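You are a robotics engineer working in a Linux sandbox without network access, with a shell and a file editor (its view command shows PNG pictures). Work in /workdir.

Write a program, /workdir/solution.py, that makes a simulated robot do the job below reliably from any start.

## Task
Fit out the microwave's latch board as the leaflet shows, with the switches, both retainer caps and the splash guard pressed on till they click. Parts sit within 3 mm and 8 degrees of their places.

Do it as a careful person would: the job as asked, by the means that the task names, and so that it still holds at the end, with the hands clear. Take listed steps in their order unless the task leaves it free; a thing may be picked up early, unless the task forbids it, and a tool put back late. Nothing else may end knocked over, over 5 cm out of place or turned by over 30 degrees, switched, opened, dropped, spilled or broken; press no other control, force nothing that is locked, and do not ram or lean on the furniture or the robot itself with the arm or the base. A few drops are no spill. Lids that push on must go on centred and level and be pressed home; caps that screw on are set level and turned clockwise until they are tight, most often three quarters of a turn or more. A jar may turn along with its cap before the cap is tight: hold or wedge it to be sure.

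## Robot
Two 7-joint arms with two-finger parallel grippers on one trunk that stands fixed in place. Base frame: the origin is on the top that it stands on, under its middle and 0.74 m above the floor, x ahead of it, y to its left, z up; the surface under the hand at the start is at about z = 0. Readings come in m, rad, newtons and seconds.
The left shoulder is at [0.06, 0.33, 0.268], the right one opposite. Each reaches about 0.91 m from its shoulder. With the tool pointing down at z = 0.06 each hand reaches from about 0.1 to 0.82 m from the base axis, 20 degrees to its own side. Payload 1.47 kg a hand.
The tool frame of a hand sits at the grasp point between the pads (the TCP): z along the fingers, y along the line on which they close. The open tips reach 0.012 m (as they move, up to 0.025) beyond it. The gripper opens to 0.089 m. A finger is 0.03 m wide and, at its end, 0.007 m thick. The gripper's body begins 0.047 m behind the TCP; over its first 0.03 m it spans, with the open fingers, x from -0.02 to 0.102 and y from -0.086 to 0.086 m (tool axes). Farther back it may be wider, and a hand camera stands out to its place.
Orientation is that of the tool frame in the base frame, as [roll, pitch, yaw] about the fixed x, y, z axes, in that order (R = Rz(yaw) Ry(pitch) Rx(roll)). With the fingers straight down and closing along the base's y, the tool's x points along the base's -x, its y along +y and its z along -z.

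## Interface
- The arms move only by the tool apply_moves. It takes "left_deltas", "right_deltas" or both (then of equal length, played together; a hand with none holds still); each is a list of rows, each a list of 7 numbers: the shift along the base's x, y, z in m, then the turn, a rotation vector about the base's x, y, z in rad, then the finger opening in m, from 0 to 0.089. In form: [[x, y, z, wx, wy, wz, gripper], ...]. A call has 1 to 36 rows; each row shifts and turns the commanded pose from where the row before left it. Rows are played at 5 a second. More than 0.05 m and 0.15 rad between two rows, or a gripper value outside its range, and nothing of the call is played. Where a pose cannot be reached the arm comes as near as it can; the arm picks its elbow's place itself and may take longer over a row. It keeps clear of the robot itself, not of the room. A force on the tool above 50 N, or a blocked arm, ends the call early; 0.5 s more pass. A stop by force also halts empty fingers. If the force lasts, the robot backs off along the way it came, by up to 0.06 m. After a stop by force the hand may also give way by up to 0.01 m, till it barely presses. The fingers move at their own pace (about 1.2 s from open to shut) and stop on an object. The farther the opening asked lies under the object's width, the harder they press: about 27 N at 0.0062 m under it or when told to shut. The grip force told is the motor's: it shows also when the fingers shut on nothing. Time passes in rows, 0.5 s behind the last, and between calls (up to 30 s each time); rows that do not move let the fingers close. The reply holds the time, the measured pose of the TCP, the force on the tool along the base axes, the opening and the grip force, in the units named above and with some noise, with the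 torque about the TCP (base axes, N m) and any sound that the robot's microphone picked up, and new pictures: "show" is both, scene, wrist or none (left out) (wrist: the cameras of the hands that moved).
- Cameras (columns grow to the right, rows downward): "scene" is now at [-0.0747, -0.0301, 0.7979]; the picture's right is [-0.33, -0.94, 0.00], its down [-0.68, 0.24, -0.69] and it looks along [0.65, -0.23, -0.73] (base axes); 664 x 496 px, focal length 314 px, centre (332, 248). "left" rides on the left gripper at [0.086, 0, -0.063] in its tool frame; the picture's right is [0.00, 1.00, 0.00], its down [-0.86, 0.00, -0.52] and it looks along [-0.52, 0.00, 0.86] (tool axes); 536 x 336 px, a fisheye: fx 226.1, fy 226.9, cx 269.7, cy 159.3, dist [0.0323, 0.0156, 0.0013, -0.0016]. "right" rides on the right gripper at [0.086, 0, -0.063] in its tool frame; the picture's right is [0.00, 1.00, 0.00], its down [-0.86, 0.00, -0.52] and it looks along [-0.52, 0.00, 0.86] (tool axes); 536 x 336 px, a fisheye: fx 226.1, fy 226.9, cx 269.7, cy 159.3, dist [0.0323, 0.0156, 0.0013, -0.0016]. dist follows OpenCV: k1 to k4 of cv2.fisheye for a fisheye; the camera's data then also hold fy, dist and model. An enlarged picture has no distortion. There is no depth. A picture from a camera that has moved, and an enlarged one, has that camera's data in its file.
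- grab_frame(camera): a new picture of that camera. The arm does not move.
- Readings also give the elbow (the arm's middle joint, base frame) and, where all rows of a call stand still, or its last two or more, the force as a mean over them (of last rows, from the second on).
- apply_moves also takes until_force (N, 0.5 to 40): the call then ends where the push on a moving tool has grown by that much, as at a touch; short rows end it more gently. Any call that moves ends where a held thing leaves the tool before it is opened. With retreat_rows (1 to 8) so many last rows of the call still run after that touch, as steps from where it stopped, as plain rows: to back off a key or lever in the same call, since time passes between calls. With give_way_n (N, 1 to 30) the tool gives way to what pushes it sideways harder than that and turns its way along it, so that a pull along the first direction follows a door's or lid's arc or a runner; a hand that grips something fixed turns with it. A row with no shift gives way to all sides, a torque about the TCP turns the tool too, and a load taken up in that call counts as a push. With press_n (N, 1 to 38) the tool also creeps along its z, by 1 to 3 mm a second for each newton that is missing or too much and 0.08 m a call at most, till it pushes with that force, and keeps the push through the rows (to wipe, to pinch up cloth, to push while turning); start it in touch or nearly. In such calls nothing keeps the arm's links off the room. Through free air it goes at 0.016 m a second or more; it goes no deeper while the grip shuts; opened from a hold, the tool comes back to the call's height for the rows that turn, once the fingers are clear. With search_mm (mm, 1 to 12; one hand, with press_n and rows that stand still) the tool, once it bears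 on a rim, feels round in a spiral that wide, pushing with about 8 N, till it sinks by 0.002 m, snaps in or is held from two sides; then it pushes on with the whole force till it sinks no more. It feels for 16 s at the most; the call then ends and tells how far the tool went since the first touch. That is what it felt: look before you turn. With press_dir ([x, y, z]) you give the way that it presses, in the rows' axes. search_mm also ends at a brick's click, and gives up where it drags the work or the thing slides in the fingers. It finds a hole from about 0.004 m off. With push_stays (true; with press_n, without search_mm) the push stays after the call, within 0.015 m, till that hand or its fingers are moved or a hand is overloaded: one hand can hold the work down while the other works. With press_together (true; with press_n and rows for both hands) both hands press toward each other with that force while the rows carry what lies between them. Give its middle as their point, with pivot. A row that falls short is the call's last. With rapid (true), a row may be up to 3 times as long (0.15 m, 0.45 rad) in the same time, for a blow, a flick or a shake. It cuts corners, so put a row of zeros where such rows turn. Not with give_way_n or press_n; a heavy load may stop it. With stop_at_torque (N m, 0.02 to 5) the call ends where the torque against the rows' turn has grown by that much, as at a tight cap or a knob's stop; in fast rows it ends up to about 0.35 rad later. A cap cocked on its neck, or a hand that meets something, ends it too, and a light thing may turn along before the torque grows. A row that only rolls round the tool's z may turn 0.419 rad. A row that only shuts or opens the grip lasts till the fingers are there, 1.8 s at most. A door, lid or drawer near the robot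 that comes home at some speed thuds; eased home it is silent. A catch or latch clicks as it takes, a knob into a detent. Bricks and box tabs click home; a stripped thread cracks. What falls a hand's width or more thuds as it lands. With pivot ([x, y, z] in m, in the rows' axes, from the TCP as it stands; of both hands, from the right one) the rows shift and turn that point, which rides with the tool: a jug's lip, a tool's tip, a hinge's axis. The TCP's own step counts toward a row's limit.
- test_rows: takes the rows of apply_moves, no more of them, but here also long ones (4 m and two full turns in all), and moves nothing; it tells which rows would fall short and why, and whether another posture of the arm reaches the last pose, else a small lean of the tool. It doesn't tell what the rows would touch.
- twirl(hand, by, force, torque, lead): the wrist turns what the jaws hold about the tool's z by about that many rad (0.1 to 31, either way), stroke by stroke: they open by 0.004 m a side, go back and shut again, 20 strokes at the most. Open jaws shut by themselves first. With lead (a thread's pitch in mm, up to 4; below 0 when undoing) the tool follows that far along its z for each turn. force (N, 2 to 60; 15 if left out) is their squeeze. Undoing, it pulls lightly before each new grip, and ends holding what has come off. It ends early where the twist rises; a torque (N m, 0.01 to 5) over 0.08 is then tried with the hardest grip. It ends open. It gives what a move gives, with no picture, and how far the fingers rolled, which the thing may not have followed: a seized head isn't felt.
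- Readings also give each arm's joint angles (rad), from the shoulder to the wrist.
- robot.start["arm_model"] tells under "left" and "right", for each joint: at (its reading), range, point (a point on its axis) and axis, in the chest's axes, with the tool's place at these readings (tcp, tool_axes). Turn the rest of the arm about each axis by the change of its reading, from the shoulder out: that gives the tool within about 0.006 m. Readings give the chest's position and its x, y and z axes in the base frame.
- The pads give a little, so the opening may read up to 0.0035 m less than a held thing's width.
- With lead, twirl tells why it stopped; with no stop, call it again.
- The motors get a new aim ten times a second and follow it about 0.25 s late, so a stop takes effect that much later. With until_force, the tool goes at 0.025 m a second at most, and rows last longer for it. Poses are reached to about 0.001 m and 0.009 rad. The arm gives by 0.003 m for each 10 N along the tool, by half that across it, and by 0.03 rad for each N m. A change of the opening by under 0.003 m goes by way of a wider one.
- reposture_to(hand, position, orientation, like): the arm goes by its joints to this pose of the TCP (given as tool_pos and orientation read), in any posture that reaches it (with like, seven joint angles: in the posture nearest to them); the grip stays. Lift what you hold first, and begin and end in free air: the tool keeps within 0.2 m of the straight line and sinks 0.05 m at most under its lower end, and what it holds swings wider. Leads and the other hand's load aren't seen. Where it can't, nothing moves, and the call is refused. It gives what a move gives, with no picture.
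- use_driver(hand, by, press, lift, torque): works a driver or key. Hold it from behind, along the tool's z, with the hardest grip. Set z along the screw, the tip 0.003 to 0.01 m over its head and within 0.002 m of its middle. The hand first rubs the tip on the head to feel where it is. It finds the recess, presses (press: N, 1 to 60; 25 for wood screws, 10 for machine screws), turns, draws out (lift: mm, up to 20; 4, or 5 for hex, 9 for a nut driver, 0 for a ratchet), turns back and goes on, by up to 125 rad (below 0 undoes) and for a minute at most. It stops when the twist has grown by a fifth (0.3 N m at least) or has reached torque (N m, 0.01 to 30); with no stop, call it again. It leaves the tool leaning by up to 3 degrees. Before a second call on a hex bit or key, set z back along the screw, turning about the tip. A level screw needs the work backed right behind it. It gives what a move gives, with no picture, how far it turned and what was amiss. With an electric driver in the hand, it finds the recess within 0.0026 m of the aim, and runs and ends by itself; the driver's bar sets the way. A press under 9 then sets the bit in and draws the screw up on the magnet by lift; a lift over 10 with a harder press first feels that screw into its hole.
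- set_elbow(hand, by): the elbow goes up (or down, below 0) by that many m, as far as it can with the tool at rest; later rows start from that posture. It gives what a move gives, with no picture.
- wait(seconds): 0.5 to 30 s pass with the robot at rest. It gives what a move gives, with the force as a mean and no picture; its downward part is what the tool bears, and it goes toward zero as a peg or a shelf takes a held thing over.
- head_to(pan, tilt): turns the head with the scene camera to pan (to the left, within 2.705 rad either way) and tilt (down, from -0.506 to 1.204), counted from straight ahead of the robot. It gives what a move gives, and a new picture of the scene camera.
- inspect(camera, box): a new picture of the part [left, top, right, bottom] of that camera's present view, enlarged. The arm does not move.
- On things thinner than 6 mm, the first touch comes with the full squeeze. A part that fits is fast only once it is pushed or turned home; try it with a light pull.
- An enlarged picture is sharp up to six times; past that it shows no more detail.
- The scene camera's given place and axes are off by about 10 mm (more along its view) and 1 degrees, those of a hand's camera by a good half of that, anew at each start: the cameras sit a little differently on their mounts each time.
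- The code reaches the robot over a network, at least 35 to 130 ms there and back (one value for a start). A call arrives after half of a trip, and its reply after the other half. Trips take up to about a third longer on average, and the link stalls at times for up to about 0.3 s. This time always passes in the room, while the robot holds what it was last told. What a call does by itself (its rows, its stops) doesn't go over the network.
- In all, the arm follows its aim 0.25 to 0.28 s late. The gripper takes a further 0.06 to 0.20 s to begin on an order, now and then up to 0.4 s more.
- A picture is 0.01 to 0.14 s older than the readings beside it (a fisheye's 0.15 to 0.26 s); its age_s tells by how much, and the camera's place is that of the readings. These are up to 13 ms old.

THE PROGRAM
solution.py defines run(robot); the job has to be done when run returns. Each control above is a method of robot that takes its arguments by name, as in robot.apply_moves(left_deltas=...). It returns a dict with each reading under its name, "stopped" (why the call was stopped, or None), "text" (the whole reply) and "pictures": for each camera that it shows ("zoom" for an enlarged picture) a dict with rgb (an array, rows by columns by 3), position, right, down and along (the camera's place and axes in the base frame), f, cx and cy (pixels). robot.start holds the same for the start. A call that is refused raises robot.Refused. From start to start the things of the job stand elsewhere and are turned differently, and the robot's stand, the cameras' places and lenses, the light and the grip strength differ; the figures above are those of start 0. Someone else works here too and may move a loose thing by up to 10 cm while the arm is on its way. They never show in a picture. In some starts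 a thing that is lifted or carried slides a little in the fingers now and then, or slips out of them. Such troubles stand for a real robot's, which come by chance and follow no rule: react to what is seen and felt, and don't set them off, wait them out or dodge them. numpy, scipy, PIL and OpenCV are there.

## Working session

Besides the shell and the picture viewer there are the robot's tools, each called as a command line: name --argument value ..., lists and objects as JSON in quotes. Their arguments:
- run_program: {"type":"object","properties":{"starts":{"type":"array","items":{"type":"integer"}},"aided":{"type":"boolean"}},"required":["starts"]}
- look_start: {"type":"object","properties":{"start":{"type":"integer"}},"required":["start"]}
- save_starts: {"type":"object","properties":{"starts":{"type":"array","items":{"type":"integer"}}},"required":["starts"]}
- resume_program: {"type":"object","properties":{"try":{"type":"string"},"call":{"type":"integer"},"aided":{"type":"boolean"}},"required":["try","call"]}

Start 0 reads:
t: 0.0
left_tool_pos: [0.4399, 0.1432, 0.2556]
left_orientation: [-3.141, 0.0, 3.142]
left_ft_force: [0.6, 0.6, 0.0]
left_wrist_torque: [0.01, 0.01, 0.01]
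left_gripper_width: 0.0885
left_gripper_force: 0.1
left_joint angles: [0.995, -0.197, -0.501, 2.143, -0.101, 1.173, -2.601]
left_elbow: [0.0743, 0.3528, 0.564]
right_tool_pos: [0.4045, -0.2252, 0.2821]
right_orientation: [-3.141, 0.0, -3.142]
right_ft_force: [-0.2, -0.2, 0.2]
right_wrist_torque: [0.02, -0.02, 0.02]
right_gripper_width: 0.089
right_gripper_force: 0.1
right_joint angles: [1.347, -0.649, -0.82, 2.251, -0.466, 1.388, -2.41]
right_elbow: [0.0655, -0.4812, 0.5208]
chest position: [0.0002, -0.0001, 0.268]
chest axes: [[1.0, -0.0002, 0.0], [0.0002, 1.0, 0.0], [0.0, 0.0, 1.0]]
head pan, tilt: [-0.339, 0.812]
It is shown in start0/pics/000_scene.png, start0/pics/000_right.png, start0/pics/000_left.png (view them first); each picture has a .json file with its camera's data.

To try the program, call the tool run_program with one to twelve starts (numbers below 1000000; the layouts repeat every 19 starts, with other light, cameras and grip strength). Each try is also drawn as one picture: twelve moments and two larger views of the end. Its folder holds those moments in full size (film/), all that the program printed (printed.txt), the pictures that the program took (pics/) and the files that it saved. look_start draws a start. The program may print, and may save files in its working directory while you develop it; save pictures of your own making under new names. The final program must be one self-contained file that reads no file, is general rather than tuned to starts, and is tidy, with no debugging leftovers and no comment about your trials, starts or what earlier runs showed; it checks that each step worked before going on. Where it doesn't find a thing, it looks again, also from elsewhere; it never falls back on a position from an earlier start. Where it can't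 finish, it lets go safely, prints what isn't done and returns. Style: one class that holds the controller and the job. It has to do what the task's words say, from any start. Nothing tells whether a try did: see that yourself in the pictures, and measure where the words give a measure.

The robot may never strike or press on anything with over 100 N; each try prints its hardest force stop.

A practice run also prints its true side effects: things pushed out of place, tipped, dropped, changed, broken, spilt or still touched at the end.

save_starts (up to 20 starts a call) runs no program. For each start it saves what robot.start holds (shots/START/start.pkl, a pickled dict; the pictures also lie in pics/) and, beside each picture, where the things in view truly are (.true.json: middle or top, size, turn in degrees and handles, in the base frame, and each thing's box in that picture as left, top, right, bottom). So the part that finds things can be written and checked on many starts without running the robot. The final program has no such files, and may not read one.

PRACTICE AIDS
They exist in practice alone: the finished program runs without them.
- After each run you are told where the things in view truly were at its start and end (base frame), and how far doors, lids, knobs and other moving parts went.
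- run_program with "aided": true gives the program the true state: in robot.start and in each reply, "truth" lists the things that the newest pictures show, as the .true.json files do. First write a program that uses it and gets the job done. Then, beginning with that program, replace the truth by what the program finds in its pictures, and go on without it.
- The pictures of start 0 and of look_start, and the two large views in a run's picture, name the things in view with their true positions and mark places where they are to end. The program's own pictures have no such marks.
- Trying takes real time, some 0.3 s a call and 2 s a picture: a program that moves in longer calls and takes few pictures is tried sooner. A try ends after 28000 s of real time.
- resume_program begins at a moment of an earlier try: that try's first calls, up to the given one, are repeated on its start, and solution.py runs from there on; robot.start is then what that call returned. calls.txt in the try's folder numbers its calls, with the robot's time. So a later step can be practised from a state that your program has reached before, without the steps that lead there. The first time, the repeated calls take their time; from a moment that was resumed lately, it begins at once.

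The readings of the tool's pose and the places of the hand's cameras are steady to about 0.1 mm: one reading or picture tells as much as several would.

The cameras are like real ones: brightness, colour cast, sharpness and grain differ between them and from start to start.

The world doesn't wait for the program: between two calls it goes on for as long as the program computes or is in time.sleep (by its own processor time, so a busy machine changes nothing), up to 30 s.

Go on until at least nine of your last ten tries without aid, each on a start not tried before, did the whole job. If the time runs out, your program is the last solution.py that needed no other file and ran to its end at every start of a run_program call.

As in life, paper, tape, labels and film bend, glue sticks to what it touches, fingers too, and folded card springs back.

```bash
cd /workdir; ls -laR . | head -50; for f in start0/pics/*.json; do echo $f; cat $f; echo; done; nproc; free -g; python3 -c "import cv2, scipy, numpy; print(cv2.__version__, scipy.__version__, numpy.__version__)"
```

```text
.:
total 16
drwxr-xr-x  4 agent agent 4096 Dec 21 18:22 .
drwxr-xr-x 22 root  root  4096 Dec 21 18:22 ..
drwxr-xr-x  2 agent agent 4096 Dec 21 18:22 pics
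drwxr-xr-x  3 agent agent 4096 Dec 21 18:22 start0

./pics:
total 8
drwxr-xr-x 2 agent agent 4096 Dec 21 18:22 .
drwxr-xr-x 4 agent agent 4096 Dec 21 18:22 ..

./start0:
total 12
drwxr-xr-x 3 agent agent 4096 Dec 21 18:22 .
drwxr-xr-x 4 agent agent 4096 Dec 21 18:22 ..
drwxr-xr-x 2 agent agent 4096 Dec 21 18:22 pics

./start0/pics:
total 940
drwxr-xr-x 2 agent agent   4096 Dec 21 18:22 .
drwxr-xr-x 3 agent agent   4096 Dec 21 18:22 ..
-rw-r--r-- 1 agent agent    272 Jan  1  1970 000_left.json
-rw-r--r-- 1 agent agent 228431 Jan  1  1970 000_left.png
-rw-r--r-- 1 agent agent    269 Jan  1  1970 000_right.json
-rw-r--r-- 1 agent agent 242831 Jan  1  1970 000_right.png
-rw-r--r-- 1 agent agent    200 Jan  1  1970 000_scene.json
-rw-r--r-- 1 agent agent 463882 Jan  1  1970 000_scene.png
start0/pics/000_left.json
{"position": [0.3534, 0.1439, 0.3185], "right": [0.0007, 1.0, -0.0014], "down": [0.8558, 0.0002, 0.5173], "along": [0.5173, -0.0015, -0.8558], "f": 226.1, "cx": 269.7, "cy": 159.3, "fy": 226.9, "dist": [0.0323, 0.0156, 0.0013, -0.0016], "model": "fisheye", "age_s": 0.176}
start0/pics/000_right.json
{"position": [0.3175, -0.226, 0.345], "right": [0.0004, 1.0, -0.0012], "down": [0.8554, 0.0002, 0.518], "along": [0.518, -0.0012, -0.8554], "f": 226.1, "cx": 269.7, "cy": 159.3, "fy": 226.9, "dist": [0.0323, 0.0156, 0.0013, -0.0016], "model": "fisheye", "age_s": 0.206}
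start0/pics/000_scene.json
{"position": [-0.0747, -0.0301, 0.7979], "right": [-0.3329, -0.943, 0.0], "down": [-0.6842, 0.2415, -0.6881], "along": [0.6489, -0.2291, -0.7256], "f": 314.5, "cx": 332.0, "cy": 248.0, "age_s": 0.055}
2
               total        used        free      shared  buff/cache   available
Mem:               3           0           3           0           0           3
Swap:              0           0           0
4.12.0 1.16.1 2.3.5
```

View /workdir/start0/pics/000_scene.png

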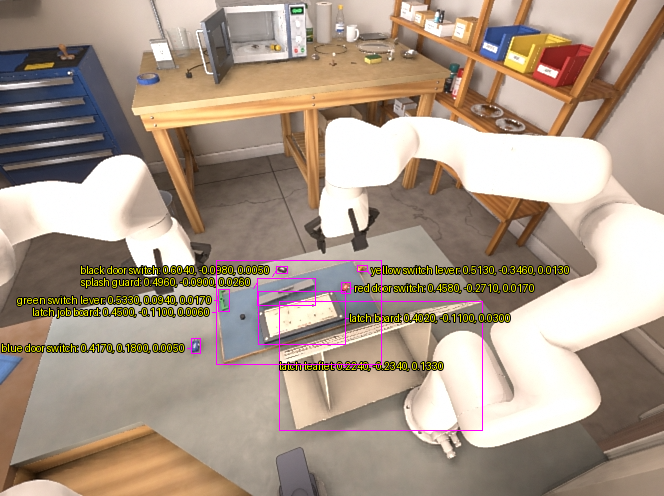

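View /workdir/start0/pics/000_right.png

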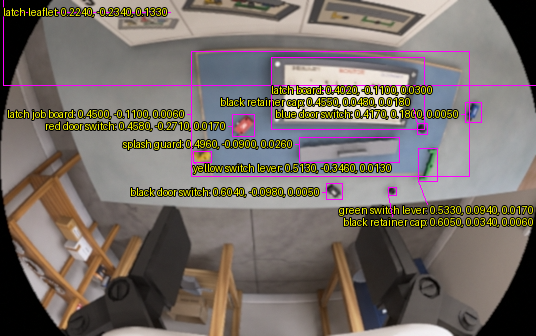

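View /workdir/start0/pics/000_left.png

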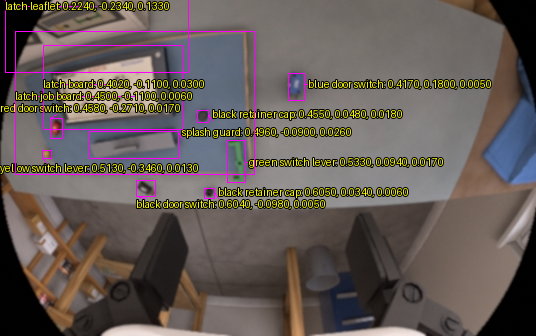

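save_starts --starts '[0,1,2,3,4,5,6,7,8,9,10,11,12,13,14,15,16,17,18]'

```text
shots/0: start.pkl, pics/000_scene.true.json, pics/000_right.true.json, pics/000_left.true.json
shots/1: start.pkl, pics/000_scene.true.json, pics/000_right.true.json, pics/000_left.true.json
shots/2: start.pkl, pics/000_scene.true.json, pics/000_right.true.json, pics/000_left.true.json
shots/3: start.pkl, pics/000_scene.true.json, pics/000_right.true.json, pics/000_left.true.json
shots/4: start.pkl, pics/000_scene.true.json, pics/000_right.true.json, pics/000_left.true.json
shots/5: start.pkl, pics/000_scene.true.json, pics/000_right.true.json, pics/000_left.true.json
shots/6: start.pkl, pics/000_scene.true.json, pics/000_right.true.json, pics/000_left.true.json
shots/7: start.pkl, pics/000_scene.true.json, pics/000_right.true.json, pics/000_left.true.json
shots/8: start.pkl, pics/000_scene.true.json, pics/000_right.true.json, pics/000_left.true.json
shots/9: start.pkl, pics/000_scene.true.json, pics/000_right.true.json, pics/000_left.true.json
shots/10: start.pkl, pics/000_scene.true.json, pics/000_right.true.json, pics/000_left.true.json
shots/11: start.pkl, pics/000_scene.true.json, pics/000_right.true.json, pics/000_left.true.json
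shots/12: start.pkl, pics/000_scene.true.json, pics/000_right.true.json, pics/000_left.true.json
shots/13: start.pkl, pics/000_scene.true.json, pics/000_right.true.json, pics/000_left.true.json
shots/14: start.pkl, pics/000_scene.true.json, pics/000_right.true.json, pics/000_left.true.json
shots/15: start.pkl, pics/000_scene.true.json, pics/000_right.true.json, pics/000_left.true.json
shots/16: start.pkl, pics/000_scene.true.json, pics/000_right.true.json, pics/000_left.true.json
shots/17: start.pkl, pics/000_scene.true.json, pics/000_right.true.json, pics/000_left.true.json
shots/18: start.pkl, pics/000_scene.true.json, pics/000_right.true.json, pics/000_left.true.json
```

look_start --start 1

```text
t: 0.0
left_tool_pos: [0.3385, 0.3157, 0.3624]
left_orientation: [3.141, 0.0, -3.142]
left_ft_force: [-0.7, 0.0, 0.1]
left_wrist_torque: [-0.01, 0.02, 0.02]
left_gripper_width: 0.0889
left_gripper_force: 0.0
left_joint angles: [0.949, -0.84, -0.525, 2.211, -0.386, 1.688, -2.609]
left_elbow: [-0.0278, 0.4999, 0.4954]
right_tool_pos: [0.3858, -0.068, 0.355]
right_orientation: [-3.141, 0.0, -3.142]
right_ft_force: [0.4, -0.3, -0.3]
right_wrist_torque: [-0.03, 0.0, 0.0]
right_gripper_width: 0.0887
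right_gripper_force: 0.0
right_joint angles: [0.649, -0.202, 0.026, 1.892, 0.005, 1.45, -2.468]
right_elbow: [0.0541, -0.3312, 0.5641]
chest position: [0.0001, 0.0, 0.2682]
chest axes: [[1.0, 0.0, 0.0], [0.0, 1.0, 0.0], [0.0, 0.0, 1.0]]
head pan, tilt: [0.033, 0.983]
pictures: runs/002_start1/pics/000_scene.png, runs/002_start1/pics/000_right.png, runs/002_start1/pics/000_left.png
```

```bash
cd /workdir; ls -R shots/0 runs; cat shots/0/pics/000_scene.true.json; echo; cat shots/0/pics/000_right.true.json; python3 -c "
import pickle
d=pickle.load(open('shots/0/start.pkl','rb'))
for k,v in d.items():
    if k=='pictures':
        for c,p in v.items(): print(c,{a:(b.shape if a=='rgb' else b) for a,b in p.items()})
    else: print(k,repr(v))
"
```

```text
runs:
002_start1

runs/002_start1:
pics

runs/002_start1/pics:
000_left.json
000_left.png
000_right.json
000_right.png
000_scene.json
000_scene.png

shots/0:
pics
start.pkl

shots/0/pics:
000_left.json
000_left.png
000_left.true.json
000_right.json
000_right.png
000_right.true.json
000_scene.json
000_scene.png
000_scene.true.json
{"time_s": 0.0, "things": [{"name": "yellow switch lever", "centre": [0.513, -0.346, 0.013], "size": [0.037, 0.022, 0.01], "yaw": 127.0, "tilt": 29, "foot_top_z": [0.0, 0.027], "box": [357, 265, 367, 271]}, {"name": "green switch lever", "centre": [0.533, 0.094, 0.017], "size": [0.074, 0.022, 0.01], "yaw": -178.0, "tilt": 0, "foot_top_z": [0.012, 0.022], "box": [218, 289, 229, 311]}, {"name": "black door switch", "centre": [0.604, -0.098, 0.005], "size": [0.037, 0.018, 0.01], "yaw": 47.0, "tilt": 0, "foot_top_z": [0.0, 0.01], "box": [276, 266, 287, 273]}, {"name": "red door switch", "centre": [0.458, -0.271, 0.017], "size": [0.037, 0.018, 0.01], "yaw": -44.0, "tilt": 0, "foot_top_z": [0.012, 0.022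], "box": [341, 282, 350, 293]}, {"name": "blue door switch", "centre": [0.417, 0.18, 0.005], "size": [0.037, 0.018, 0.01], "yaw": -8.0, "tilt": 0, "foot_top_z": [0.0, 0.01], "box": [191, 338, 200, 353]}, {"name": "black retainer cap", "centre": [0.605, 0.034, 0.006], "size": [0.015, 0.015, 0.011], "yaw": 104.0, "tilt": 180, "foot_top_z": [0.0, 0.011]}, {"name": "black retainer cap", "centre": [0.455, 0.048, 0.018], "size": [0.015, 0.015, 0.011], "yaw": 106.0, "tilt": 0, "foot_top_z": [0.012, 0.023]}, {"name": "splash guard", "centre": [0.496, -0.09, 0.026], "size": [0.176, 0.027, 0.027], "yaw": -84.0, "tilt": 0, "foot_top_z": [0.012, 0.039], "box": [257, 278, 315, 305]}, {"name": "latch leaflet", "centre": [0.224, -0.234, 0.133], "size": [0.42, 0.193, 0.265], "yaw": 89.0, "tilt": 0, "foot_top_z": [0.0, 0.265], "box": [279, 301, 482, 430]}, {"name": "latch board", "centre": [0.402, -0.11, 0.03], "size": [0.23, 0.1, 0.035], "yaw": 90.0, "tilt": 0, "foot_top_z": [0.012, 0.047], "box": [258, 291, 345, 344]}, {"name": "latch job board", "centre": [0.45, -0.11, 0.006], "size": [0.45, 0.22, 0.012], "yaw": 90.0, "tilt": 0, "foot_top_z": [0.0, 0.012], "box": [216, 260, 381, 364]}]}
{"time_s": 0.0, "things": [{"name": "yellow switch lever", "centre": [0.513, -0.346, 0.013], "size": [0.037, 0.022, 0.01], "yaw": 127.0, "tilt": 29, "foot_top_z": [0.0, 0.027], "box": [193, 151, 211, 162]}, {"name": "green switch lever", "centre": [0.533, 0.094, 0.017], "size": [0.074, 0.022, 0.01], "yaw": -178.0, "tilt": 0, "foot_top_z": [0.012, 0.022], "box": [418, 148, 437, 181]}, {"name": "black door switch", "centre": [0.604, -0.098, 0.005], "size": [0.037, 0.018, 0.01], "yaw": 47.0, "tilt": 0, "foot_top_z": [0.0, 0.01], "box": [326, 183, 342, 199]}, {"name": "red door switch", "centre": [0.458,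 -0.271, 0.017], "size": [0.037, 0.018, 0.01], "yaw": -44.0, "tilt": 0, "foot_top_z": [0.012, 0.022], "box": [232, 114, 254, 136]}, {"name": "blue door switch", "centre": [0.417, 0.18, 0.005], "size": [0.037, 0.018, 0.01], "yaw": -8.0, "tilt": 0, "foot_top_z": [0.0, 0.01], "box": [465, 102, 481, 122]}, {"name": "black retainer cap", "centre": [0.605, 0.034, 0.006], "size": [0.015, 0.015, 0.011], "yaw": 104.0, "tilt": 180, "foot_top_z": [0.0, 0.011], "box": [388, 187, 396, 195]}, {"name": "black retainer cap", "centre": [0.455, 0.048, 0.018], "size": [0.015, 0.015, 0.011], "yaw": 106.0, "tilt": 0, "foot_top_z": [0.012, 0.023], "box": [417, 123, 427, 134]}, {"name": "splash guard", "centre": [0.496, -0.09, 0.026], "size": [0.176, 0.027, 0.027], "yaw": -84.0, "tilt": 0, "foot_top_z": [0.012, 0.039], "box": [299, 137, 399, 162]}, {"name": "latch leaflet", "centre": [0.224, -0.234, 0.133], "size": [0.42, 0.193, 0.265], "yaw": 89.0, "tilt": 0, "foot_top_z": [0.0, 0.265], "box": [3, -59, 537, 85]}, {"name": "latch board", "centre": [0.402, -0.11, 0.03], "size": [0.23, 0.1, 0.035], "yaw": 90.0, "tilt": 0, "foot_top_z": [0.012, 0.047], "box": [271, 57, 424, 129]}, {"name": "latch job board", "centre": [0.45, -0.11, 0.006], "size": [0.45, 0.22, 0.012], "yaw": 90.0, "tilt": 0, "foot_top_z": [0.0, 0.012], "box": [191, 51, 469, 176]}]}stopped None
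text 't: 0.0\nleft_tool_pos: [0.4399, 0.1432, 0.2556]\nleft_orientation: [-3.141, 0.0, 3.142]\nleft_ft_force: [0.6, 0.6, 0.0]\nleft_wrist_torque: [0.01, 0.01, 0.01]\nleft_gripper_width: 0.0885\nleft_gripper_force: 0.1\nleft_joint angles: [0.995, -0.197, -0.501, 2.143, -0.101, 1.173, -2.601]\nleft_elbow: [0.0743, 0.3528, 0.564]\nright_tool_pos: [0.4045, -0.2252, 0.2821]\nright_orientation: [-3.141, 0.0, -3.142]\nright_ft_force: [-0.2, -0.2, 0.2]\nright_wrist_torque: [0.02, -0.02, 0.02]\nright_gripper_width: 0.089\nright_gripper_force: 0.1\nright_joint angles: [1.347, -0.649, -0.82, 2.251, -0.466, 1.388, -2.41]\nright_elbow: [0.0655, -0.4812, 0.5208]\nchest position: [0.0002, -0.0001, 0.268]\nchest axes: [[1.0, -0.0002, 0.0], [0.0002, 1.0, 0.0], [0.0, 0.0, 1.0]]\nhead pan, tilt: [-0.339, 0.812]'
t 0.0
left_tool_pos [0.4399, 0.1432, 0.2556]
left_orientation [-3.141, 0.0, 3.142]
left_ft_force [0.6, 0.6, 0.0]
left_wrist_torque [0.01, 0.01, 0.01]
left_gripper_width 0.0885
left_gripper_force 0.1
left_joint angles [0.995, -0.197, -0.501, 2.143, -0.101, 1.173, -2.601]
left_elbow [0.0743, 0.3528, 0.564]
right_tool_pos [0.4045, -0.2252, 0.2821]
right_orientation [-3.141, 0.0, -3.142]
right_ft_force [-0.2, -0.2, 0.2]
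right_wrist_torque [0.02, -0.02, 0.02]
right_gripper_width 0.089
right_gripper_force 0.1
right_joint angles [1.347, -0.649, -0.82, 2.251, -0.466, 1.388, -2.41]
right_elbow [0.0655, -0.4812, 0.5208]
chest position [0.0002, -0.0001, 0.268]
chest axes [[1.0, -0.0002, 0.0], [0.0002, 1.0, 0.0], [0.0, 0.0, 1.0]]
head pan, tilt [-0.339, 0.812]
scene {'position': array([-0.0747, -0.0301,  0.7979]), 'right': array([-0.3329, -0.943 ,  0.    ]), 'down': array([-0.6842,  0.2415, -0.6881]), 'along': array([ 0.6489, -0.2291, -0.7256]), 'f': 314.5, 'cx': 332.0, 'cy': 248.0, 'age_s': 0.055, 'rgb': (496, 664, 3)}
right {'position': array([ 0.3175, -0.226 ,  0.345 ]), 'right': array([ 4.0e-04,  1.0e+00, -1.2e-03]), 'down': array([8.554e-01, 2.000e-04, 5.180e-01]), 'along': array([ 0.518 , -0.0012, -0.8554]), 'f': 226.1, 'cx': 269.7, 'cy': 159.3, 'fy': 226.9, 'dist': array([ 0.0323,  0.0156,  0.0013, -0.0016]), 'model': 'fisheye', 'age_s': 0.206, 'rgb': (336, 536, 3)}
left {'position': array([0.3534, 0.1439, 0.3185]), 'right': array([ 7.0e-04,  1.0e+00, -1.4e-03]), 'down': array([8.558e-01, 2.000e-04, 5.173e-01]), 'along': array([ 0.5173, -0.0015, -0.8558]), 'f': 226.1, 'cx': 269.7, 'cy': 159.3, 'fy': 226.9, 'dist': array([ 0.0323,  0.0156,  0.0013, -0.0016]), 'model': 'fisheye', 'age_s': 0.176, 'rgb': (336, 536, 3)}
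arm_model {'left': {'at': [0.99397, -0.19635, -0.50091, 2.14396, -0.10175, 1.17251, -2.60089], 'range': [[-3.05433, 3.05433], [-2.02458, 2.05949], [-3.05433, 3.05433], [-0.05236, 3.15905], [-3.05433, 3.05433], [-1.65806, 3.10669], [-3.05433, 3.05433]], 'point': [[0.06, 0.33, 0.0], [0.06, 0.33, 0.0], [0.0288, 0.3779, 0.2874], [0.0746, 0.3538, 0.2964], [0.3749, 0.1826, 0.2345], [0.3749, 0.1826, 0.2345], [0.44, 0.1435, 0.1375]], 'axis': [[0.0, 0.0, -1.0], [0.8382, 0.5453, 0.0], [0.1064, -0.1636, -0.9808], [0.4785, 0.8731, -0.0937], [-0.7901, 0.4746, 0.388], [0.5149, 0.8572, -0.0001], [0.0002, 0.0, 1.0]], 'slides': [False, False, False, False, False, False, False], 'tcp': [0.44, 0.1435, -0.0123], 'tool_axes': [[-1.0, 0.0002, 0.0002], [0.0002, 1.0, 0.0], [-0.0002, 0.0, -1.0]]}, 'right': {'at': [1.34687, -0.64874, -0.81961, 2.25182, -0.466, 1.38823, -2.40995], 'range': [[-3.05433, 3.05433], [-2.02458, 2.05949], [-3.05433, 3.05433], [-0.05236, 3.15905], [-3.05433, 3.05433], [-1.65806, 3.10669], [-3.05433, 3.05433]], 'point': [[0.06, -0.33, 0.0], [0.06, -0.33, 0.0], [0.0207, -0.5026, 0.2335], [0.0645, -0.4833, 0.2552], [0.3477, -0.2758, 0.2612], [0.3477, -0.2758, 0.2612], [0.4043, -0.2251, 0.1642]], 'axis': [[0.0, 0.0, 1.0], [-0.9751, 0.222, 0.0], [-0.1341, -0.5892, 0.7968], [-0.5363, 0.7193, 0.4416], [0.7319, 0.6569, -0.1813], [-0.668, 0.7441, -0.0003], [0.0004, -0.0001, -1.0]], 'slides': [False, False, False, False, False, False, False], 'tcp': [0.4044, -0.2251, 0.0144], 'tool_axes': [[-1.0, 0.0001, -0.0004], [0.0001, 1.0, -0.0001], [0.0004, -0.0001, -1.0]]}}
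```

View /workdir/runs/002_start1/pics/000_scene.png

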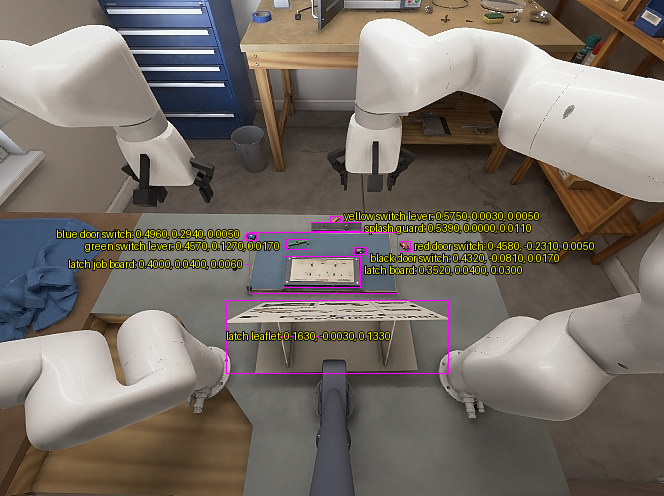

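```bash
cd /workdir; cat > tab.py <<'E'
import json,glob,pickle
for s in range(19):
    seen={}
    for c in ['scene','right','left']:
        for t in json.load(open(f'shots/{s}/pics/000_{c}.true.json'))['things']:
            seen[(t['name'],tuple(t['centre']))]=t
    d=pickle.load(open(f'shots/{s}/start.pkl','rb'))
    print('START',s,d['left_tool_pos'],d['right_tool_pos'],d['chest position'])
    for k in sorted(seen):
        t=seen[k]; print('   %-22s'%t['name'],t['centre'],t['size'],t['yaw'],t['tilt'],t['foot_top_z'],{a:b for a,b in t.items() if a not in('name','centre','size','yaw','tilt','foot_top_z','box')} or '')
E
python3 tab.py | sed 's/, /,/g'
```

```text
START 0 [0.4399,0.1432,0.2556] [0.4045,-0.2252,0.2821] [0.0002,-0.0001,0.268]
   black door switch      [0.604,-0.098,0.005] [0.037,0.018,0.01] 47.0 0 [0.0,0.01] 
   black retainer cap     [0.455,0.048,0.018] [0.015,0.015,0.011] 106.0 0 [0.012,0.023] 
   black retainer cap     [0.605,0.034,0.006] [0.015,0.015,0.011] 104.0 180 [0.0,0.011] 
   blue door switch       [0.417,0.18,0.005] [0.037,0.018,0.01] -8.0 0 [0.0,0.01] 
   green switch lever     [0.533,0.094,0.017] [0.074,0.022,0.01] -178.0 0 [0.012,0.022] 
   latch board            [0.402,-0.11,0.03] [0.23,0.1,0.035] 90.0 0 [0.012,0.047] 
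   latch job board        [0.45,-0.11,0.006] [0.45,0.22,0.012] 90.0 0 [0.0,0.012] 
   latch leaflet          [0.224,-0.234,0.133] [0.42,0.193,0.265] 89.0 0 [0.0,0.265] 
   red door switch        [0.458,-0.271,0.017] [0.037,0.018,0.01] -44.0 0 [0.012,0.022] 
   splash guard           [0.496,-0.09,0.026] [0.176,0.027,0.027] -84.0 0 [0.012,0.039] 
   yellow switch lever    [0.513,-0.346,0.013] [0.037,0.022,0.01] 127.0 29 [0.0,0.027] 
START 1 [0.3385,0.3157,0.3624] [0.3858,-0.068,0.355] [0.0001,0.0,0.2682]
   black door switch      [0.432,-0.081,0.017] [0.037,0.018,0.01] -79.0 0 [0.012,0.022] 
   black retainer cap     [0.293,0.258,0.018] [0.015,0.015,0.011] -59.0 0 [0.012,0.023] 
   black retainer cap     [0.368,0.322,0.006] [0.015,0.015,0.011] -165.0 0 [0.0,0.011] 
   blue door switch       [0.496,0.294,0.005] [0.037,0.018,0.01] 71.0 0 [0.0,0.01] 
   green switch lever     [0.457,0.127,0.017] [0.074,0.022,0.01] 106.0 0 [0.012,0.022] 
   latch board            [0.352,0.04,0.03] [0.23,0.1,0.035] 90.0 0 [0.012,0.047] 
   latch job board        [0.4,0.04,0.006] [0.45,0.22,0.012] 90.0 0 [0.0,0.012] 
   latch leaflet          [0.163,-0.003,0.133] [0.42,0.193,0.265] 92.0 0 [0.0,0.265] 
   red door switch        [0.458,-0.231,0.005] [0.037,0.018,0.01] -143.0 0 [0.0,0.01] 
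   splash guard           [0.539,0.0,0.011] [0.176,0.027,0.027] -91.0 130 [-0.008,0.03] 
   yellow switch lever    [0.575,0.003,0.005] [0.037,0.022,0.01] -39.0 0 [0.0,0.01] 
START 2 [0.5018,0.0131,0.2899] [0.3819,-0.3802,0.3171] [0.0,-0.0001,0.2677]
   black door switch      [0.602,-0.327,0.005] [0.037,0.018,0.01] 166.0 0 [0.0,0.01] 
   black retainer cap     [0.536,0.01,0.018] [0.015,0.015,0.011] -21.0 0 [0.012,0.023] 
   black retainer cap     [0.604,-0.027,0.006] [0.015,0.015,0.011] 131.0 0 [0.0,0.011] 
   blue door switch       [0.304,-0.045,0.005] [0.037,0.018,0.01] 85.0 0 [0.0,0.01] 
   green switch lever     [0.5,-0.103,0.017] [0.074,0.022,0.01] 105.0 0 [0.012,0.022] 
   latch board            [0.402,-0.21,0.03] [0.23,0.1,0.035] 90.0 0 [0.012,0.047] 
   latch job board        [0.45,-0.21,0.006] [0.45,0.22,0.012] 90.0 0 [0.0,0.012] 
   latch leaflet          [0.224,-0.291,0.133] [0.42,0.193,0.265] 90.0 0 [0.0,0.265] 
   red door switch        [0.605,-0.404,0.005] [0.037,0.018,0.01] 9.0 0 [0.0,0.01] 
   splash guard           [0.552,-0.223,0.021] [0.176,0.027,0.027] 145.0 33 [-0.01,0.052] 
   yellow switch lever    [0.429,-0.504,0.005] [0.037,0.022,0.01] -82.0 0 [0.0,0.01] 
START 3 [0.3727,0.324,0.3358] [0.3856,-0.0691,0.3072] [0.0001,-0.0001,0.268]
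   black door switch      [0.571,0.014,0.005] [0.037,0.018,0.01] 88.0 0 [0.0,0.01] 
   black retainer cap     [0.484,0.235,0.018] [0.015,0.015,0.011] 175.0 0 [0.012,0.023] 
   black retainer cap     [0.535,0.29,0.006] [0.015,0.015,0.011] 66.0 0 [0.0,0.011] 
   blue door switch       [0.277,0.245,0.009] [0.037,0.018,0.01] 68.0 90 [0.0,0.018] 
   green switch lever     [0.3,0.357,0.005] [0.074,0.022,0.01] 127.0 0 [0.0,0.01] 
   latch board            [0.352,0.04,0.03] [0.23,0.1,0.035] 90.0 0 [0.012,0.047] 
   latch job board        [0.4,0.04,0.006] [0.45,0.22,0.012] 90.0 0 [0.0,0.012] 
   latch leaflet          [0.162,-0.002,0.133] [0.42,0.193,0.265] 91.0 0 [0.0,0.265] 
   red door switch        [0.538,0.176,0.005] [0.037,0.018,0.01] 73.0 0 [0.0,0.01] 
   splash guard           [0.465,0.04,0.026] [0.176,0.027,0.027] 90.0 0 [0.012,0.039] 
   yellow switch lever    [0.309,-0.111,0.017] [0.037,0.022,0.01] -177.0 0 [0.012,0.022] 
START 4 [0.4114,0.3404,0.2678] [0.5493,-0.3298,0.2679] [0.0001,0.0,0.2679]
   black door switch      [0.408,-0.015,0.017] [0.037,0.018,0.01] 34.0 0 [0.012,0.022] 
   black retainer cap     [0.247,0.291,0.006] [0.015,0.015,0.011] 75.0 0 [0.0,0.011] 
   black retainer cap     [0.551,0.047,0.006] [0.015,0.015,0.011] -124.0 0 [0.0,0.011] 
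   blue door switch       [0.28,0.44,0.005] [0.037,0.018,0.01] -137.0 0 [0.0,0.01] 
   green switch lever     [0.515,0.418,0.005] [0.074,0.022,0.01] -147.0 0 [0.0,0.01] 
   latch board            [0.352,0.14,0.03] [0.23,0.1,0.035] 90.0 0 [0.012,0.047] 
   latch job board        [0.4,0.14,0.006] [0.45,0.22,0.012] 90.0 0 [0.0,0.012] 
   latch leaflet          [0.159,0.02,0.133] [0.42,0.193,0.265] 90.0 0 [0.0,0.265] 
   red door switch        [0.557,0.247,0.005] [0.037,0.018,0.01] -64.0 0 [0.0,0.01] 
   splash guard           [0.465,0.14,0.026] [0.176,0.027,0.027] 90.0 0 [0.012,0.039] 
   yellow switch lever    [0.33,-0.028,0.017] [0.037,0.022,0.01] 90.0 0 [0.012,0.022] 
START 5 [0.4135,0.2658,0.3388] [0.4506,-0.1051,0.2698] [-0.0001,0.0002,0.268]
   black door switch      [0.571,-0.055,0.005] [0.037,0.018,0.01] -98.0 0 [0.0,0.01] 
   black retainer cap     [0.393,0.286,0.006] [0.015,0.015,0.011] 147.0 180 [0.0,0.011] 
   black retainer cap     [0.459,-0.046,0.018] [0.015,0.015,0.011] 124.0 0 [0.012,0.023] 
   blue door switch       [0.365,0.337,0.005] [0.037,0.018,0.01] 133.0 0 [0.0,0.01] 
   green switch lever     [0.562,0.066,0.005] [0.074,0.022,0.01] -15.0 0 [0.0,0.01] 
   latch board            [0.352,0.04,0.03] [0.23,0.1,0.035] 90.0 0 [0.012,0.047] 
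   latch job board        [0.4,0.04,0.006] [0.45,0.22,0.012] 90.0 0 [0.0,0.012] 
   latch leaflet          [0.169,-0.02,0.133] [0.42,0.193,0.265] 88.0 0 [0.0,0.265] 
   red door switch        [0.54,-0.237,0.005] [0.037,0.018,0.01] 14.0 0 [0.0,0.01] 
   splash guard           [0.51,0.207,0.021] [0.176,0.027,0.027] -128.0 25 [-0.009,0.051] 
   yellow switch lever    [0.434,-0.14,0.017] [0.037,0.022,0.01] 1.0 0 [0.012,0.022] 
START 6 [0.3784,0.1004,0.2938] [0.4841,-0.3556,0.2793] [-0.0,-0.0003,0.2682]
   black door switch      [0.61,-0.298,0.005] [0.037,0.018,0.01] -131.0 0 [0.0,0.01] 
   black retainer cap     [0.456,0.171,0.006] [0.015,0.015,0.011] 93.0 0 [0.0,0.011] 
   black retainer cap     [0.587,0.088,0.006] [0.015,0.015,0.011] 94.0 0 [0.0,0.011] 
   blue door switch       [0.569,0.002,0.013] [0.037,0.018,0.01] 159.0 27 [0.0,0.027] 
   green switch lever     [0.345,0.187,0.005] [0.074,0.022,0.01] 126.0 0 [0.0,0.01] 
   latch board            [0.402,-0.11,0.03] [0.23,0.1,0.035] 90.0 0 [0.012,0.047] 
   latch job board        [0.45,-0.11,0.006] [0.45,0.22,0.012] 90.0 0 [0.0,0.012] 
   latch leaflet          [0.223,-0.148,0.133] [0.42,0.193,0.265] 91.0 0 [0.0,0.265] 
   red door switch        [0.543,-0.072,0.017] [0.037,0.018,0.01] -142.0 0 [0.012,0.022] 
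   splash guard           [0.595,-0.127,0.014] [0.176,0.027,0.027] 94.0 0 [0.0,0.027] 
   yellow switch lever    [0.558,-0.247,0.017] [0.037,0.022,0.01] -13.0 0 [0.012,0.022] 
START 7 [0.3333,0.2058,0.3602] [0.4459,-0.1239,0.289] [0.0001,-0.0001,0.2681]
   black door switch      [0.363,-0.257,0.005] [0.037,0.018,0.01] 148.0 0 [0.0,0.01] 
   black retainer cap     [0.541,0.198,0.006] [0.015,0.015,0.011] -55.0 180 [0.0,0.011] 
   black retainer cap     [0.56,0.153,0.006] [0.015,0.015,0.011] -99.0 0 [0.0,0.011] 
   blue door switch       [0.368,0.332,0.005] [0.037,0.018,0.01] -12.0 0 [0.0,0.01] 
   green switch lever     [0.507,0.299,0.011] [0.074,0.022,0.01] -103.0 10 [0.0,0.023] 
   latch board            [0.352,0.04,0.03] [0.23,0.1,0.035] 90.0 0 [0.012,0.047] 
   latch job board        [0.4,0.04,0.006] [0.45,0.22,0.012] 90.0 0 [0.0,0.012] 
   latch leaflet          [0.168,0.004,0.133] [0.42,0.193,0.265] 91.0 0 [0.0,0.265] 
   red door switch        [0.462,0.038,0.017] [0.037,0.018,0.01] -122.0 0 [0.012,0.022] 
   splash guard           [0.531,-0.187,0.014] [0.176,0.027,0.027] -98.0 0 [0.0,0.027] 
   yellow switch lever    [0.571,0.1,0.005] [0.037,0.022,0.01] -57.0 0 [0.0,0.01] 
START 8 [0.4081,0.2179,0.2972] [0.354,-0.1677,0.3523] [0.0,0.0,0.268]
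   black door switch      [0.507,0.015,0.017] [0.037,0.018,0.01] 79.0 0 [0.012,0.022] 
   black retainer cap     [0.451,0.065,0.018] [0.015,0.015,0.011] -116.0 0 [0.012,0.023] 
   black retainer cap     [0.558,0.138,0.006] [0.015,0.015,0.011] 18.0 0 [0.0,0.011] 
   blue door switch       [0.52,0.07,0.005] [0.037,0.018,0.01] -95.0 0 [0.0,0.01] 
   green switch lever     [0.296,0.348,0.005] [0.074,0.022,0.01] 97.0 0 [0.0,0.01] 
   latch board            [0.352,0.04,0.03] [0.23,0.1,0.035] 90.0 0 [0.012,0.047] 
   latch job board        [0.4,0.04,0.006] [0.45,0.22,0.012] 90.0 0 [0.0,0.012] 
   latch leaflet          [0.158,-0.005,0.133] [0.42,0.193,0.265] 90.0 0 [0.0,0.265] 
   red door switch        [0.351,-0.285,0.005] [0.037,0.018,0.01] 149.0 0 [0.0,0.01] 
   splash guard           [0.562,0.019,0.014] [0.176,0.027,0.027] 93.0 0 [0.0,0.027] 
   yellow switch lever    [0.506,-0.073,0.017] [0.037,0.022,0.01] -153.0 0 [0.012,0.022] 
START 9 [0.3843,0.0743,0.3147] [0.4152,-0.2043,0.3121] [-0.0,0.0,0.2682]
   black door switch      [0.547,-0.248,0.017] [0.037,0.018,0.01] 154.0 0 [0.012,0.022] 
   black retainer cap     [0.448,0.099,0.018] [0.015,0.015,0.011] 46.0 0 [0.012,0.023] 
   black retainer cap     [0.61,0.15,0.006] [0.015,0.015,0.011] -34.0 0 [0.0,0.011] 
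   blue door switch       [0.35,0.133,0.01] [0.037,0.018,0.01] -124.0 15 [0.0,0.019] 
   green switch lever     [0.583,-0.115,0.012] [0.074,0.022,0.01] -178.0 12 [0.0,0.025] 
   latch board            [0.402,-0.11,0.03] [0.23,0.1,0.035] 90.0 0 [0.012,0.047] 
   latch job board        [0.45,-0.11,0.006] [0.45,0.22,0.012] 90.0 0 [0.0,0.012] 
   latch leaflet          [0.221,-0.256,0.133] [0.42,0.193,0.265] 92.0 0 [0.0,0.265] 
   red door switch        [0.535,-0.385,0.005] [0.037,0.018,0.01] 71.0 0 [0.0,0.01] 
   splash guard           [0.515,-0.11,0.026] [0.176,0.027,0.027] 90.0 0 [0.012,0.039] 
   yellow switch lever    [0.54,-0.307,0.017] [0.037,0.022,0.01] -96.0 0 [0.012,0.022] 
START 10 [0.3742,0.1152,0.3325] [0.369,-0.1307,0.3307] [-0.0001,-0.0,0.268]
   black door switch      [0.441,-0.273,0.005] [0.037,0.018,0.01] -96.0 0 [0.0,0.01] 
   black retainer cap     [0.518,-0.017,0.006] [0.015,0.015,0.011] -10.0 0 [0.0,0.011] 
   black retainer cap     [0.557,-0.008,0.006] [0.015,0.015,0.011] -4.0 0 [0.0,0.011] 
   blue door switch       [0.428,0.271,0.013] [0.037,0.018,0.01] 131.0 42 [-0.004,0.031] 
   green switch lever     [0.427,0.148,0.017] [0.074,0.022,0.01] -88.0 0 [0.012,0.022] 
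   latch board            [0.352,0.04,0.03] [0.23,0.1,0.035] 90.0 0 [0.012,0.047] 
   latch job board        [0.4,0.04,0.006] [0.45,0.22,0.012] 90.0 0 [0.0,0.012] 
   latch leaflet          [0.169,-0.002,0.133] [0.42,0.193,0.265] 92.0 0 [0.0,0.265] 
   red door switch        [0.548,0.159,0.005] [0.037,0.018,0.01] 127.0 0 [0.0,0.01] 
   splash guard           [0.466,0.04,0.026] [0.176,0.027,0.027] 90.0 0 [0.012,0.039] 
   yellow switch lever    [0.395,-0.109,0.017] [0.037,0.022,0.01] 160.0 0 [0.012,0.022] 
START 11 [0.5124,0.0128,0.3169] [0.4408,-0.4449,0.3159] [-0.0,0.0,0.2681]
   black door switch      [0.465,-0.483,0.017] [0.037,0.018,0.01] 176.0 0 [0.012,0.022] 
   black retainer cap     [0.315,-0.069,0.006] [0.015,0.015,0.011] 139.0 0 [0.0,0.011] 
   black retainer cap     [0.486,0.012,0.006] [0.015,0.015,0.011] -118.0 0 [0.0,0.011] 
   blue door switch       [0.374,-0.068,0.017] [0.037,0.018,0.01] -108.0 0 [0.012,0.022] 
   green switch lever     [0.501,-0.075,0.017] [0.074,0.022,0.01] -65.0 0 [0.012,0.022] 
   latch board            [0.402,-0.26,0.03] [0.23,0.1,0.035] 90.0 0 [0.012,0.047] 
   latch job board        [0.45,-0.26,0.006] [0.45,0.22,0.012] 90.0 0 [0.0,0.012] 
   latch leaflet          [0.22,-0.361,0.133] [0.42,0.193,0.265] 89.0 0 [0.0,0.265] 
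   red door switch        [0.538,-0.402,0.017] [0.037,0.018,0.01] -152.0 0 [0.012,0.022] 
   splash guard           [0.515,-0.26,0.026] [0.176,0.027,0.027] 90.0 0 [0.012,0.039] 
   yellow switch lever    [0.607,-0.234,0.005] [0.037,0.022,0.01] -68.0 0 [0.0,0.01] 
START 12 [0.331,0.2091,0.3624] [0.4575,-0.0698,0.2571] [0.0001,0.0002,0.2679]
   black door switch      [0.464,-0.1,0.009] [0.037,0.018,0.01] -177.0 90 [0.0,0.018] 
   black retainer cap     [0.459,0.024,0.018] [0.015,0.015,0.011] 93.0 0 [0.012,0.023] 
   black retainer cap     [0.554,0.08,0.006] [0.015,0.015,0.011] 179.0 0 [0.0,0.011] 
   blue door switch       [0.538,0.389,0.005] [0.037,0.018,0.01] -56.0 0 [0.0,0.01] 
   green switch lever     [0.339,0.337,0.017] [0.074,0.022,0.01] -11.0 0 [0.012,0.022] 
   latch board            [0.352,0.14,0.03] [0.23,0.1,0.035] 90.0 0 [0.012,0.047] 
   latch job board        [0.4,0.14,0.006] [0.45,0.22,0.012] 90.0 0 [0.0,0.012] 
   latch leaflet          [0.166,-0.017,0.133] [0.42,0.193,0.265] 88.0 0 [0.0,0.265] 
   red door switch        [0.443,0.068,0.017] [0.037,0.018,0.01] -97.0 0 [0.012,0.022] 
   splash guard           [0.553,0.228,0.012] [0.176,0.027,0.027] 111.0 55 [-0.007,0.031] 
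   yellow switch lever    [0.544,-0.018,0.005] [0.037,0.022,0.01] 82.0 0 [0.0,0.01] 
START 13 [0.3761,0.1088,0.2944] [0.434,-0.3299,0.2945] [0.0,-0.0,0.2682]
   black door switch      [0.585,-0.207,0.005] [0.037,0.018,0.01] 110.0 0 [0.0,0.01] 
   black retainer cap     [0.352,0.097,0.018] [0.015,0.015,0.011] -123.0 0 [0.012,0.023] 
   black retainer cap     [0.427,0.142,0.006] [0.015,0.015,0.011] 163.0 0 [0.0,0.011] 
   blue door switch       [0.496,0.07,0.017] [0.037,0.018,0.01] 33.0 0 [0.012,0.022] 
   green switch lever     [0.6,0.095,0.005] [0.074,0.022,0.01] -135.0 0 [0.0,0.01] 
   latch board            [0.402,-0.11,0.03] [0.23,0.1,0.035] 90.0 0 [0.012,0.047] 
   latch job board        [0.45,-0.11,0.006] [0.45,0.22,0.012] 90.0 0 [0.0,0.012] 
   latch leaflet          [0.219,-0.175,0.133] [0.42,0.193,0.265] 89.0 0 [0.0,0.265] 
   red door switch        [0.534,-0.4,0.005] [0.037,0.018,0.01] -117.0 0 [0.0,0.01] 
   splash guard           [0.515,-0.11,0.026] [0.176,0.027,0.027] 90.0 0 [0.012,0.039] 
   yellow switch lever    [0.58,-0.032,0.007] [0.037,0.022,0.01] -57.0 90 [-0.009,0.023] 
START 14 [0.3912,0.2472,0.3333] [0.483,-0.1162,0.2555] [0.0001,-0.0,0.2679]
   black door switch      [0.44,-0.147,0.017] [0.037,0.018,0.01] -123.0 0 [0.012,0.022] 
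   black retainer cap     [0.309,0.279,0.006] [0.015,0.015,0.011] 91.0 0 [0.0,0.011] 
   black retainer cap     [0.564,-0.036,0.006] [0.015,0.015,0.011] 59.0 0 [0.0,0.011] 
   blue door switch       [0.557,0.183,0.005] [0.037,0.018,0.01] -52.0 0 [0.0,0.01] 
   green switch lever     [0.453,0.352,0.005] [0.074,0.022,0.01] 154.0 0 [0.0,0.01] 
   latch board            [0.352,0.04,0.03] [0.23,0.1,0.035] 90.0 0 [0.012,0.047] 
   latch job board        [0.4,0.04,0.006] [0.45,0.22,0.012] 90.0 0 [0.0,0.012] 
   latch leaflet          [0.17,-0.006,0.133] [0.42,0.193,0.265] 89.0 0 [0.0,0.265] 
   red door switch        [0.463,-0.077,0.017] [0.037,0.018,0.01] -67.0 0 [0.012,0.022] 
   splash guard           [0.504,0.173,0.026] [0.176,0.027,0.027] 90.0 0 [0.012,0.039] 
   yellow switch lever    [0.526,0.032,0.017] [0.037,0.022,0.01] -172.0 58 [-0.002,0.036] 
START 15 [0.4301,0.2756,0.2706] [0.4339,-0.3298,0.2706] [-0.0001,0.0001,0.268]
   black door switch      [0.551,-0.131,0.005] [0.037,0.018,0.01] -66.0 0 [0.0,0.01] 
   black retainer cap     [0.363,0.287,0.006] [0.015,0.015,0.011] 66.0 0 [0.0,0.011] 
   black retainer cap     [0.56,-0.074,0.006] [0.015,0.015,0.011] -7.0 0 [0.0,0.011] 
   blue door switch       [0.443,0.327,0.005] [0.037,0.018,0.01] -60.0 0 [0.0,0.01] 
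   green switch lever     [0.471,0.2,0.017] [0.074,0.022,0.01] 90.0 0 [0.012,0.022] 
   latch board            [0.352,0.04,0.03] [0.23,0.1,0.035] 90.0 0 [0.012,0.047] 
   latch job board        [0.4,0.04,0.006] [0.45,0.22,0.012] 90.0 0 [0.0,0.012] 
   latch leaflet          [0.161,0.037,0.133] [0.42,0.193,0.265] 90.0 0 [0.0,0.265] 
   red door switch        [0.415,-0.224,0.005] [0.037,0.018,0.01] -161.0 0 [0.0,0.01] 
   splash guard           [0.545,0.222,0.014] [0.176,0.027,0.027] 115.0 0 [0.0,0.027] 
   yellow switch lever    [0.497,0.106,0.017] [0.037,0.022,0.01] -150.0 0 [0.012,0.022] 
START 16 [0.4614,-0.0347,0.2325] [0.4143,-0.4934,0.322] [-0.0001,0.0001,0.2681]
   black door switch      [0.462,-0.495,0.005] [0.037,0.018,0.01] -24.0 0 [0.0,0.01] 
   black retainer cap     [0.517,-0.226,0.018] [0.015,0.015,0.011] -33.0 0 [0.012,0.023] 
   black retainer cap     [0.623,-0.296,0.006] [0.015,0.015,0.011] 26.0 0 [0.0,0.011] 
   blue door switch       [0.362,0.089,0.005] [0.037,0.018,0.01] 98.0 0 [0.0,0.01] 
   green switch lever     [0.599,-0.003,0.005] [0.074,0.022,0.01] 120.0 0 [0.0,0.01] 
   latch board            [0.402,-0.21,0.03] [0.23,0.1,0.035] 90.0 0 [0.012,0.047] 
   latch job board        [0.45,-0.21,0.006] [0.45,0.22,0.012] 90.0 0 [0.0,0.012] 
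   latch leaflet          [0.222,-0.324,0.133] [0.42,0.193,0.265] 92.0 0 [0.0,0.265] 
   red door switch        [0.36,-0.392,0.017] [0.037,0.018,0.01] 146.0 0 [0.012,0.022] 
   splash guard           [0.577,-0.167,0.014] [0.176,0.027,0.027] -107.0 0 [0.0,0.027] 
   yellow switch lever    [0.564,-0.297,0.015] [0.037,0.022,0.01] -177.0 38 [0.0,0.031] 
START 17 [0.4621,-0.0283,0.3076] [0.39,-0.4091,0.3441] [0.0002,-0.0002,0.2681]
   black door switch      [0.356,-0.442,0.013] [0.037,0.018,0.01] -96.0 38 [-0.002,0.029] 
   black retainer cap     [0.549,-0.146,0.018] [0.015,0.015,0.011] -1.0 0 [0.012,0.023] 
   black retainer cap     [0.62,-0.227,0.006] [0.015,0.015,0.011] 134.0 0 [0.0,0.011] 
   blue door switch       [0.308,0.043,0.005] [0.037,0.018,0.01] -125.0 0 [0.0,0.01] 
   green switch lever     [0.507,-0.213,0.017] [0.074,0.022,0.01] 35.0 0 [0.012,0.022] 
   latch board            [0.402,-0.21,0.03] [0.23,0.1,0.035] 90.0 0 [0.012,0.047] 
   latch job board        [0.45,-0.21,0.006] [0.45,0.22,0.012] 90.0 0 [0.0,0.012] 
   latch leaflet          [0.22,-0.302,0.133] [0.42,0.193,0.265] 91.0 0 [0.0,0.265] 
   red door switch        [0.509,-0.119,0.017] [0.037,0.018,0.01] 37.0 0 [0.012,0.022] 
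   splash guard           [0.608,-0.054,0.014] [0.176,0.027,0.027] 82.0 0 [0.0,0.027] 
   yellow switch lever    [0.57,-0.413,0.017] [0.037,0.022,0.01] -157.0 90 [-0.002,0.035] 
START 18 [0.3468,0.3065,0.3629] [0.462,-0.0302,0.3008] [-0.0,-0.0002,0.2679]
   black door switch      [0.492,0.128,0.017] [0.037,0.018,0.01] 119.0 0 [0.012,0.022] 
   black retainer cap     [0.278,0.398,0.006] [0.015,0.015,0.011] -49.0 0 [0.0,0.011] 
   black retainer cap     [0.536,0.024,0.006] [0.015,0.015,0.011] 112.0 0 [0.0,0.011] 
   blue door switch       [0.539,0.267,0.005] [0.037,0.018,0.01] -31.0 0 [0.0,0.01] 
   green switch lever     [0.528,0.379,0.005] [0.074,0.022,0.01] 154.0 0 [0.0,0.01] 
   latch board            [0.352,0.14,0.03] [0.23,0.1,0.035] 90.0 0 [0.012,0.047] 
   latch job board        [0.4,0.14,0.006] [0.45,0.22,0.012] 90.0 0 [0.0,0.012] 
   latch leaflet          [0.169,0.036,0.133] [0.42,0.193,0.265] 88.0 0 [0.0,0.265] 
   red door switch        [0.333,-0.104,0.005] [0.037,0.018,0.01] 132.0 0 [0.0,0.01] 
   splash guard           [0.433,0.211,0.026] [0.176,0.027,0.027] -91.0 0 [0.012,0.039] 
   yellow switch lever    [0.535,-0.105,0.005] [0.037,0.022,0.01] -143.0 0 [0.0,0.01] 
```

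```bash
cd /workdir; cat > devlib.py <<'E'
import numpy as np
from scipy.spatial.transform import Rotation as Rot
E
cat > solution.py <<'E'
import numpy as np, pickle
from scipy.spatial.transform import Rotation as Rot
DOWN=np.diag([-1.,1,-1])
class B:
    def __init__(s,r):
        s.r=r; s.last=r.start
        s.p={h:np.array(r.start[h+'_tool_pos']) for h in('left','right')}
        s.R={h:Rot.from_euler('xyz',r.start[h+'_orientation']).as_matrix() for h in('left','right')}
        s.g={'left':.089,'right':.089}
    def go(s,h,p,R,g=None,**k):
        p=np.array(p,float)
        if g is not None: s.g[h]=g
        d=p-s.p[h]; w=Rot.from_matrix(R@s.R[h].T).as_rotvec()
        n=int(max(1,np.ceil(np.linalg.norm(d)/.04),np.ceil(np.linalg.norm(w)/.14)))
        rows=[[*(d/n),*(w/n),s.g[h]]]*n
        o=s.r.apply_moves(**{h+'_deltas':[[float(x) for x in r] for r in rows]},**k)
        s.p[h]=p;s.R[h]=R
        print(o['text']); return o
def run(robot):
    b=B(robot)
    print([a for a in dir(robot) if not a.startswith('_')])
    print(robot.start.get('truth'))
    Rz=lambda a:Rot.from_euler('z',a,degrees=True).as_matrix()
    Ry=lambda a:Rot.from_euler('y',a,degrees=True).as_matrix()
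    b.go('left',[.44,.3,.3],DOWN)
    b.go('right',[.48,-.11,.14],DOWN,show='wrist')
    for box in ([170,0,370,125],[100,0,436,210]):
        o=robot.inspect(camera='right',box=box); print(o['text'],{k:(v.shape if k=='rgb' else v) for k,v in o['pictures']['zoom'].items()})
    b.go('right',[.6,-.23,.22],DOWN)
    b.go('right',[.55,-.23,.15],Ry(75)@DOWN,show='both')
    for box in ([100,0,436,210],[100,20,268,125],[268,20,436,125],[100,100,268,205],[268,100,436,205]):
        o=robot.inspect(camera='right',box=box); print(o['text'],{k:(v.shape if k=='rgb' else v) for k,v in o['pictures']['zoom'].items()})
E
```

```text
(no output)
```

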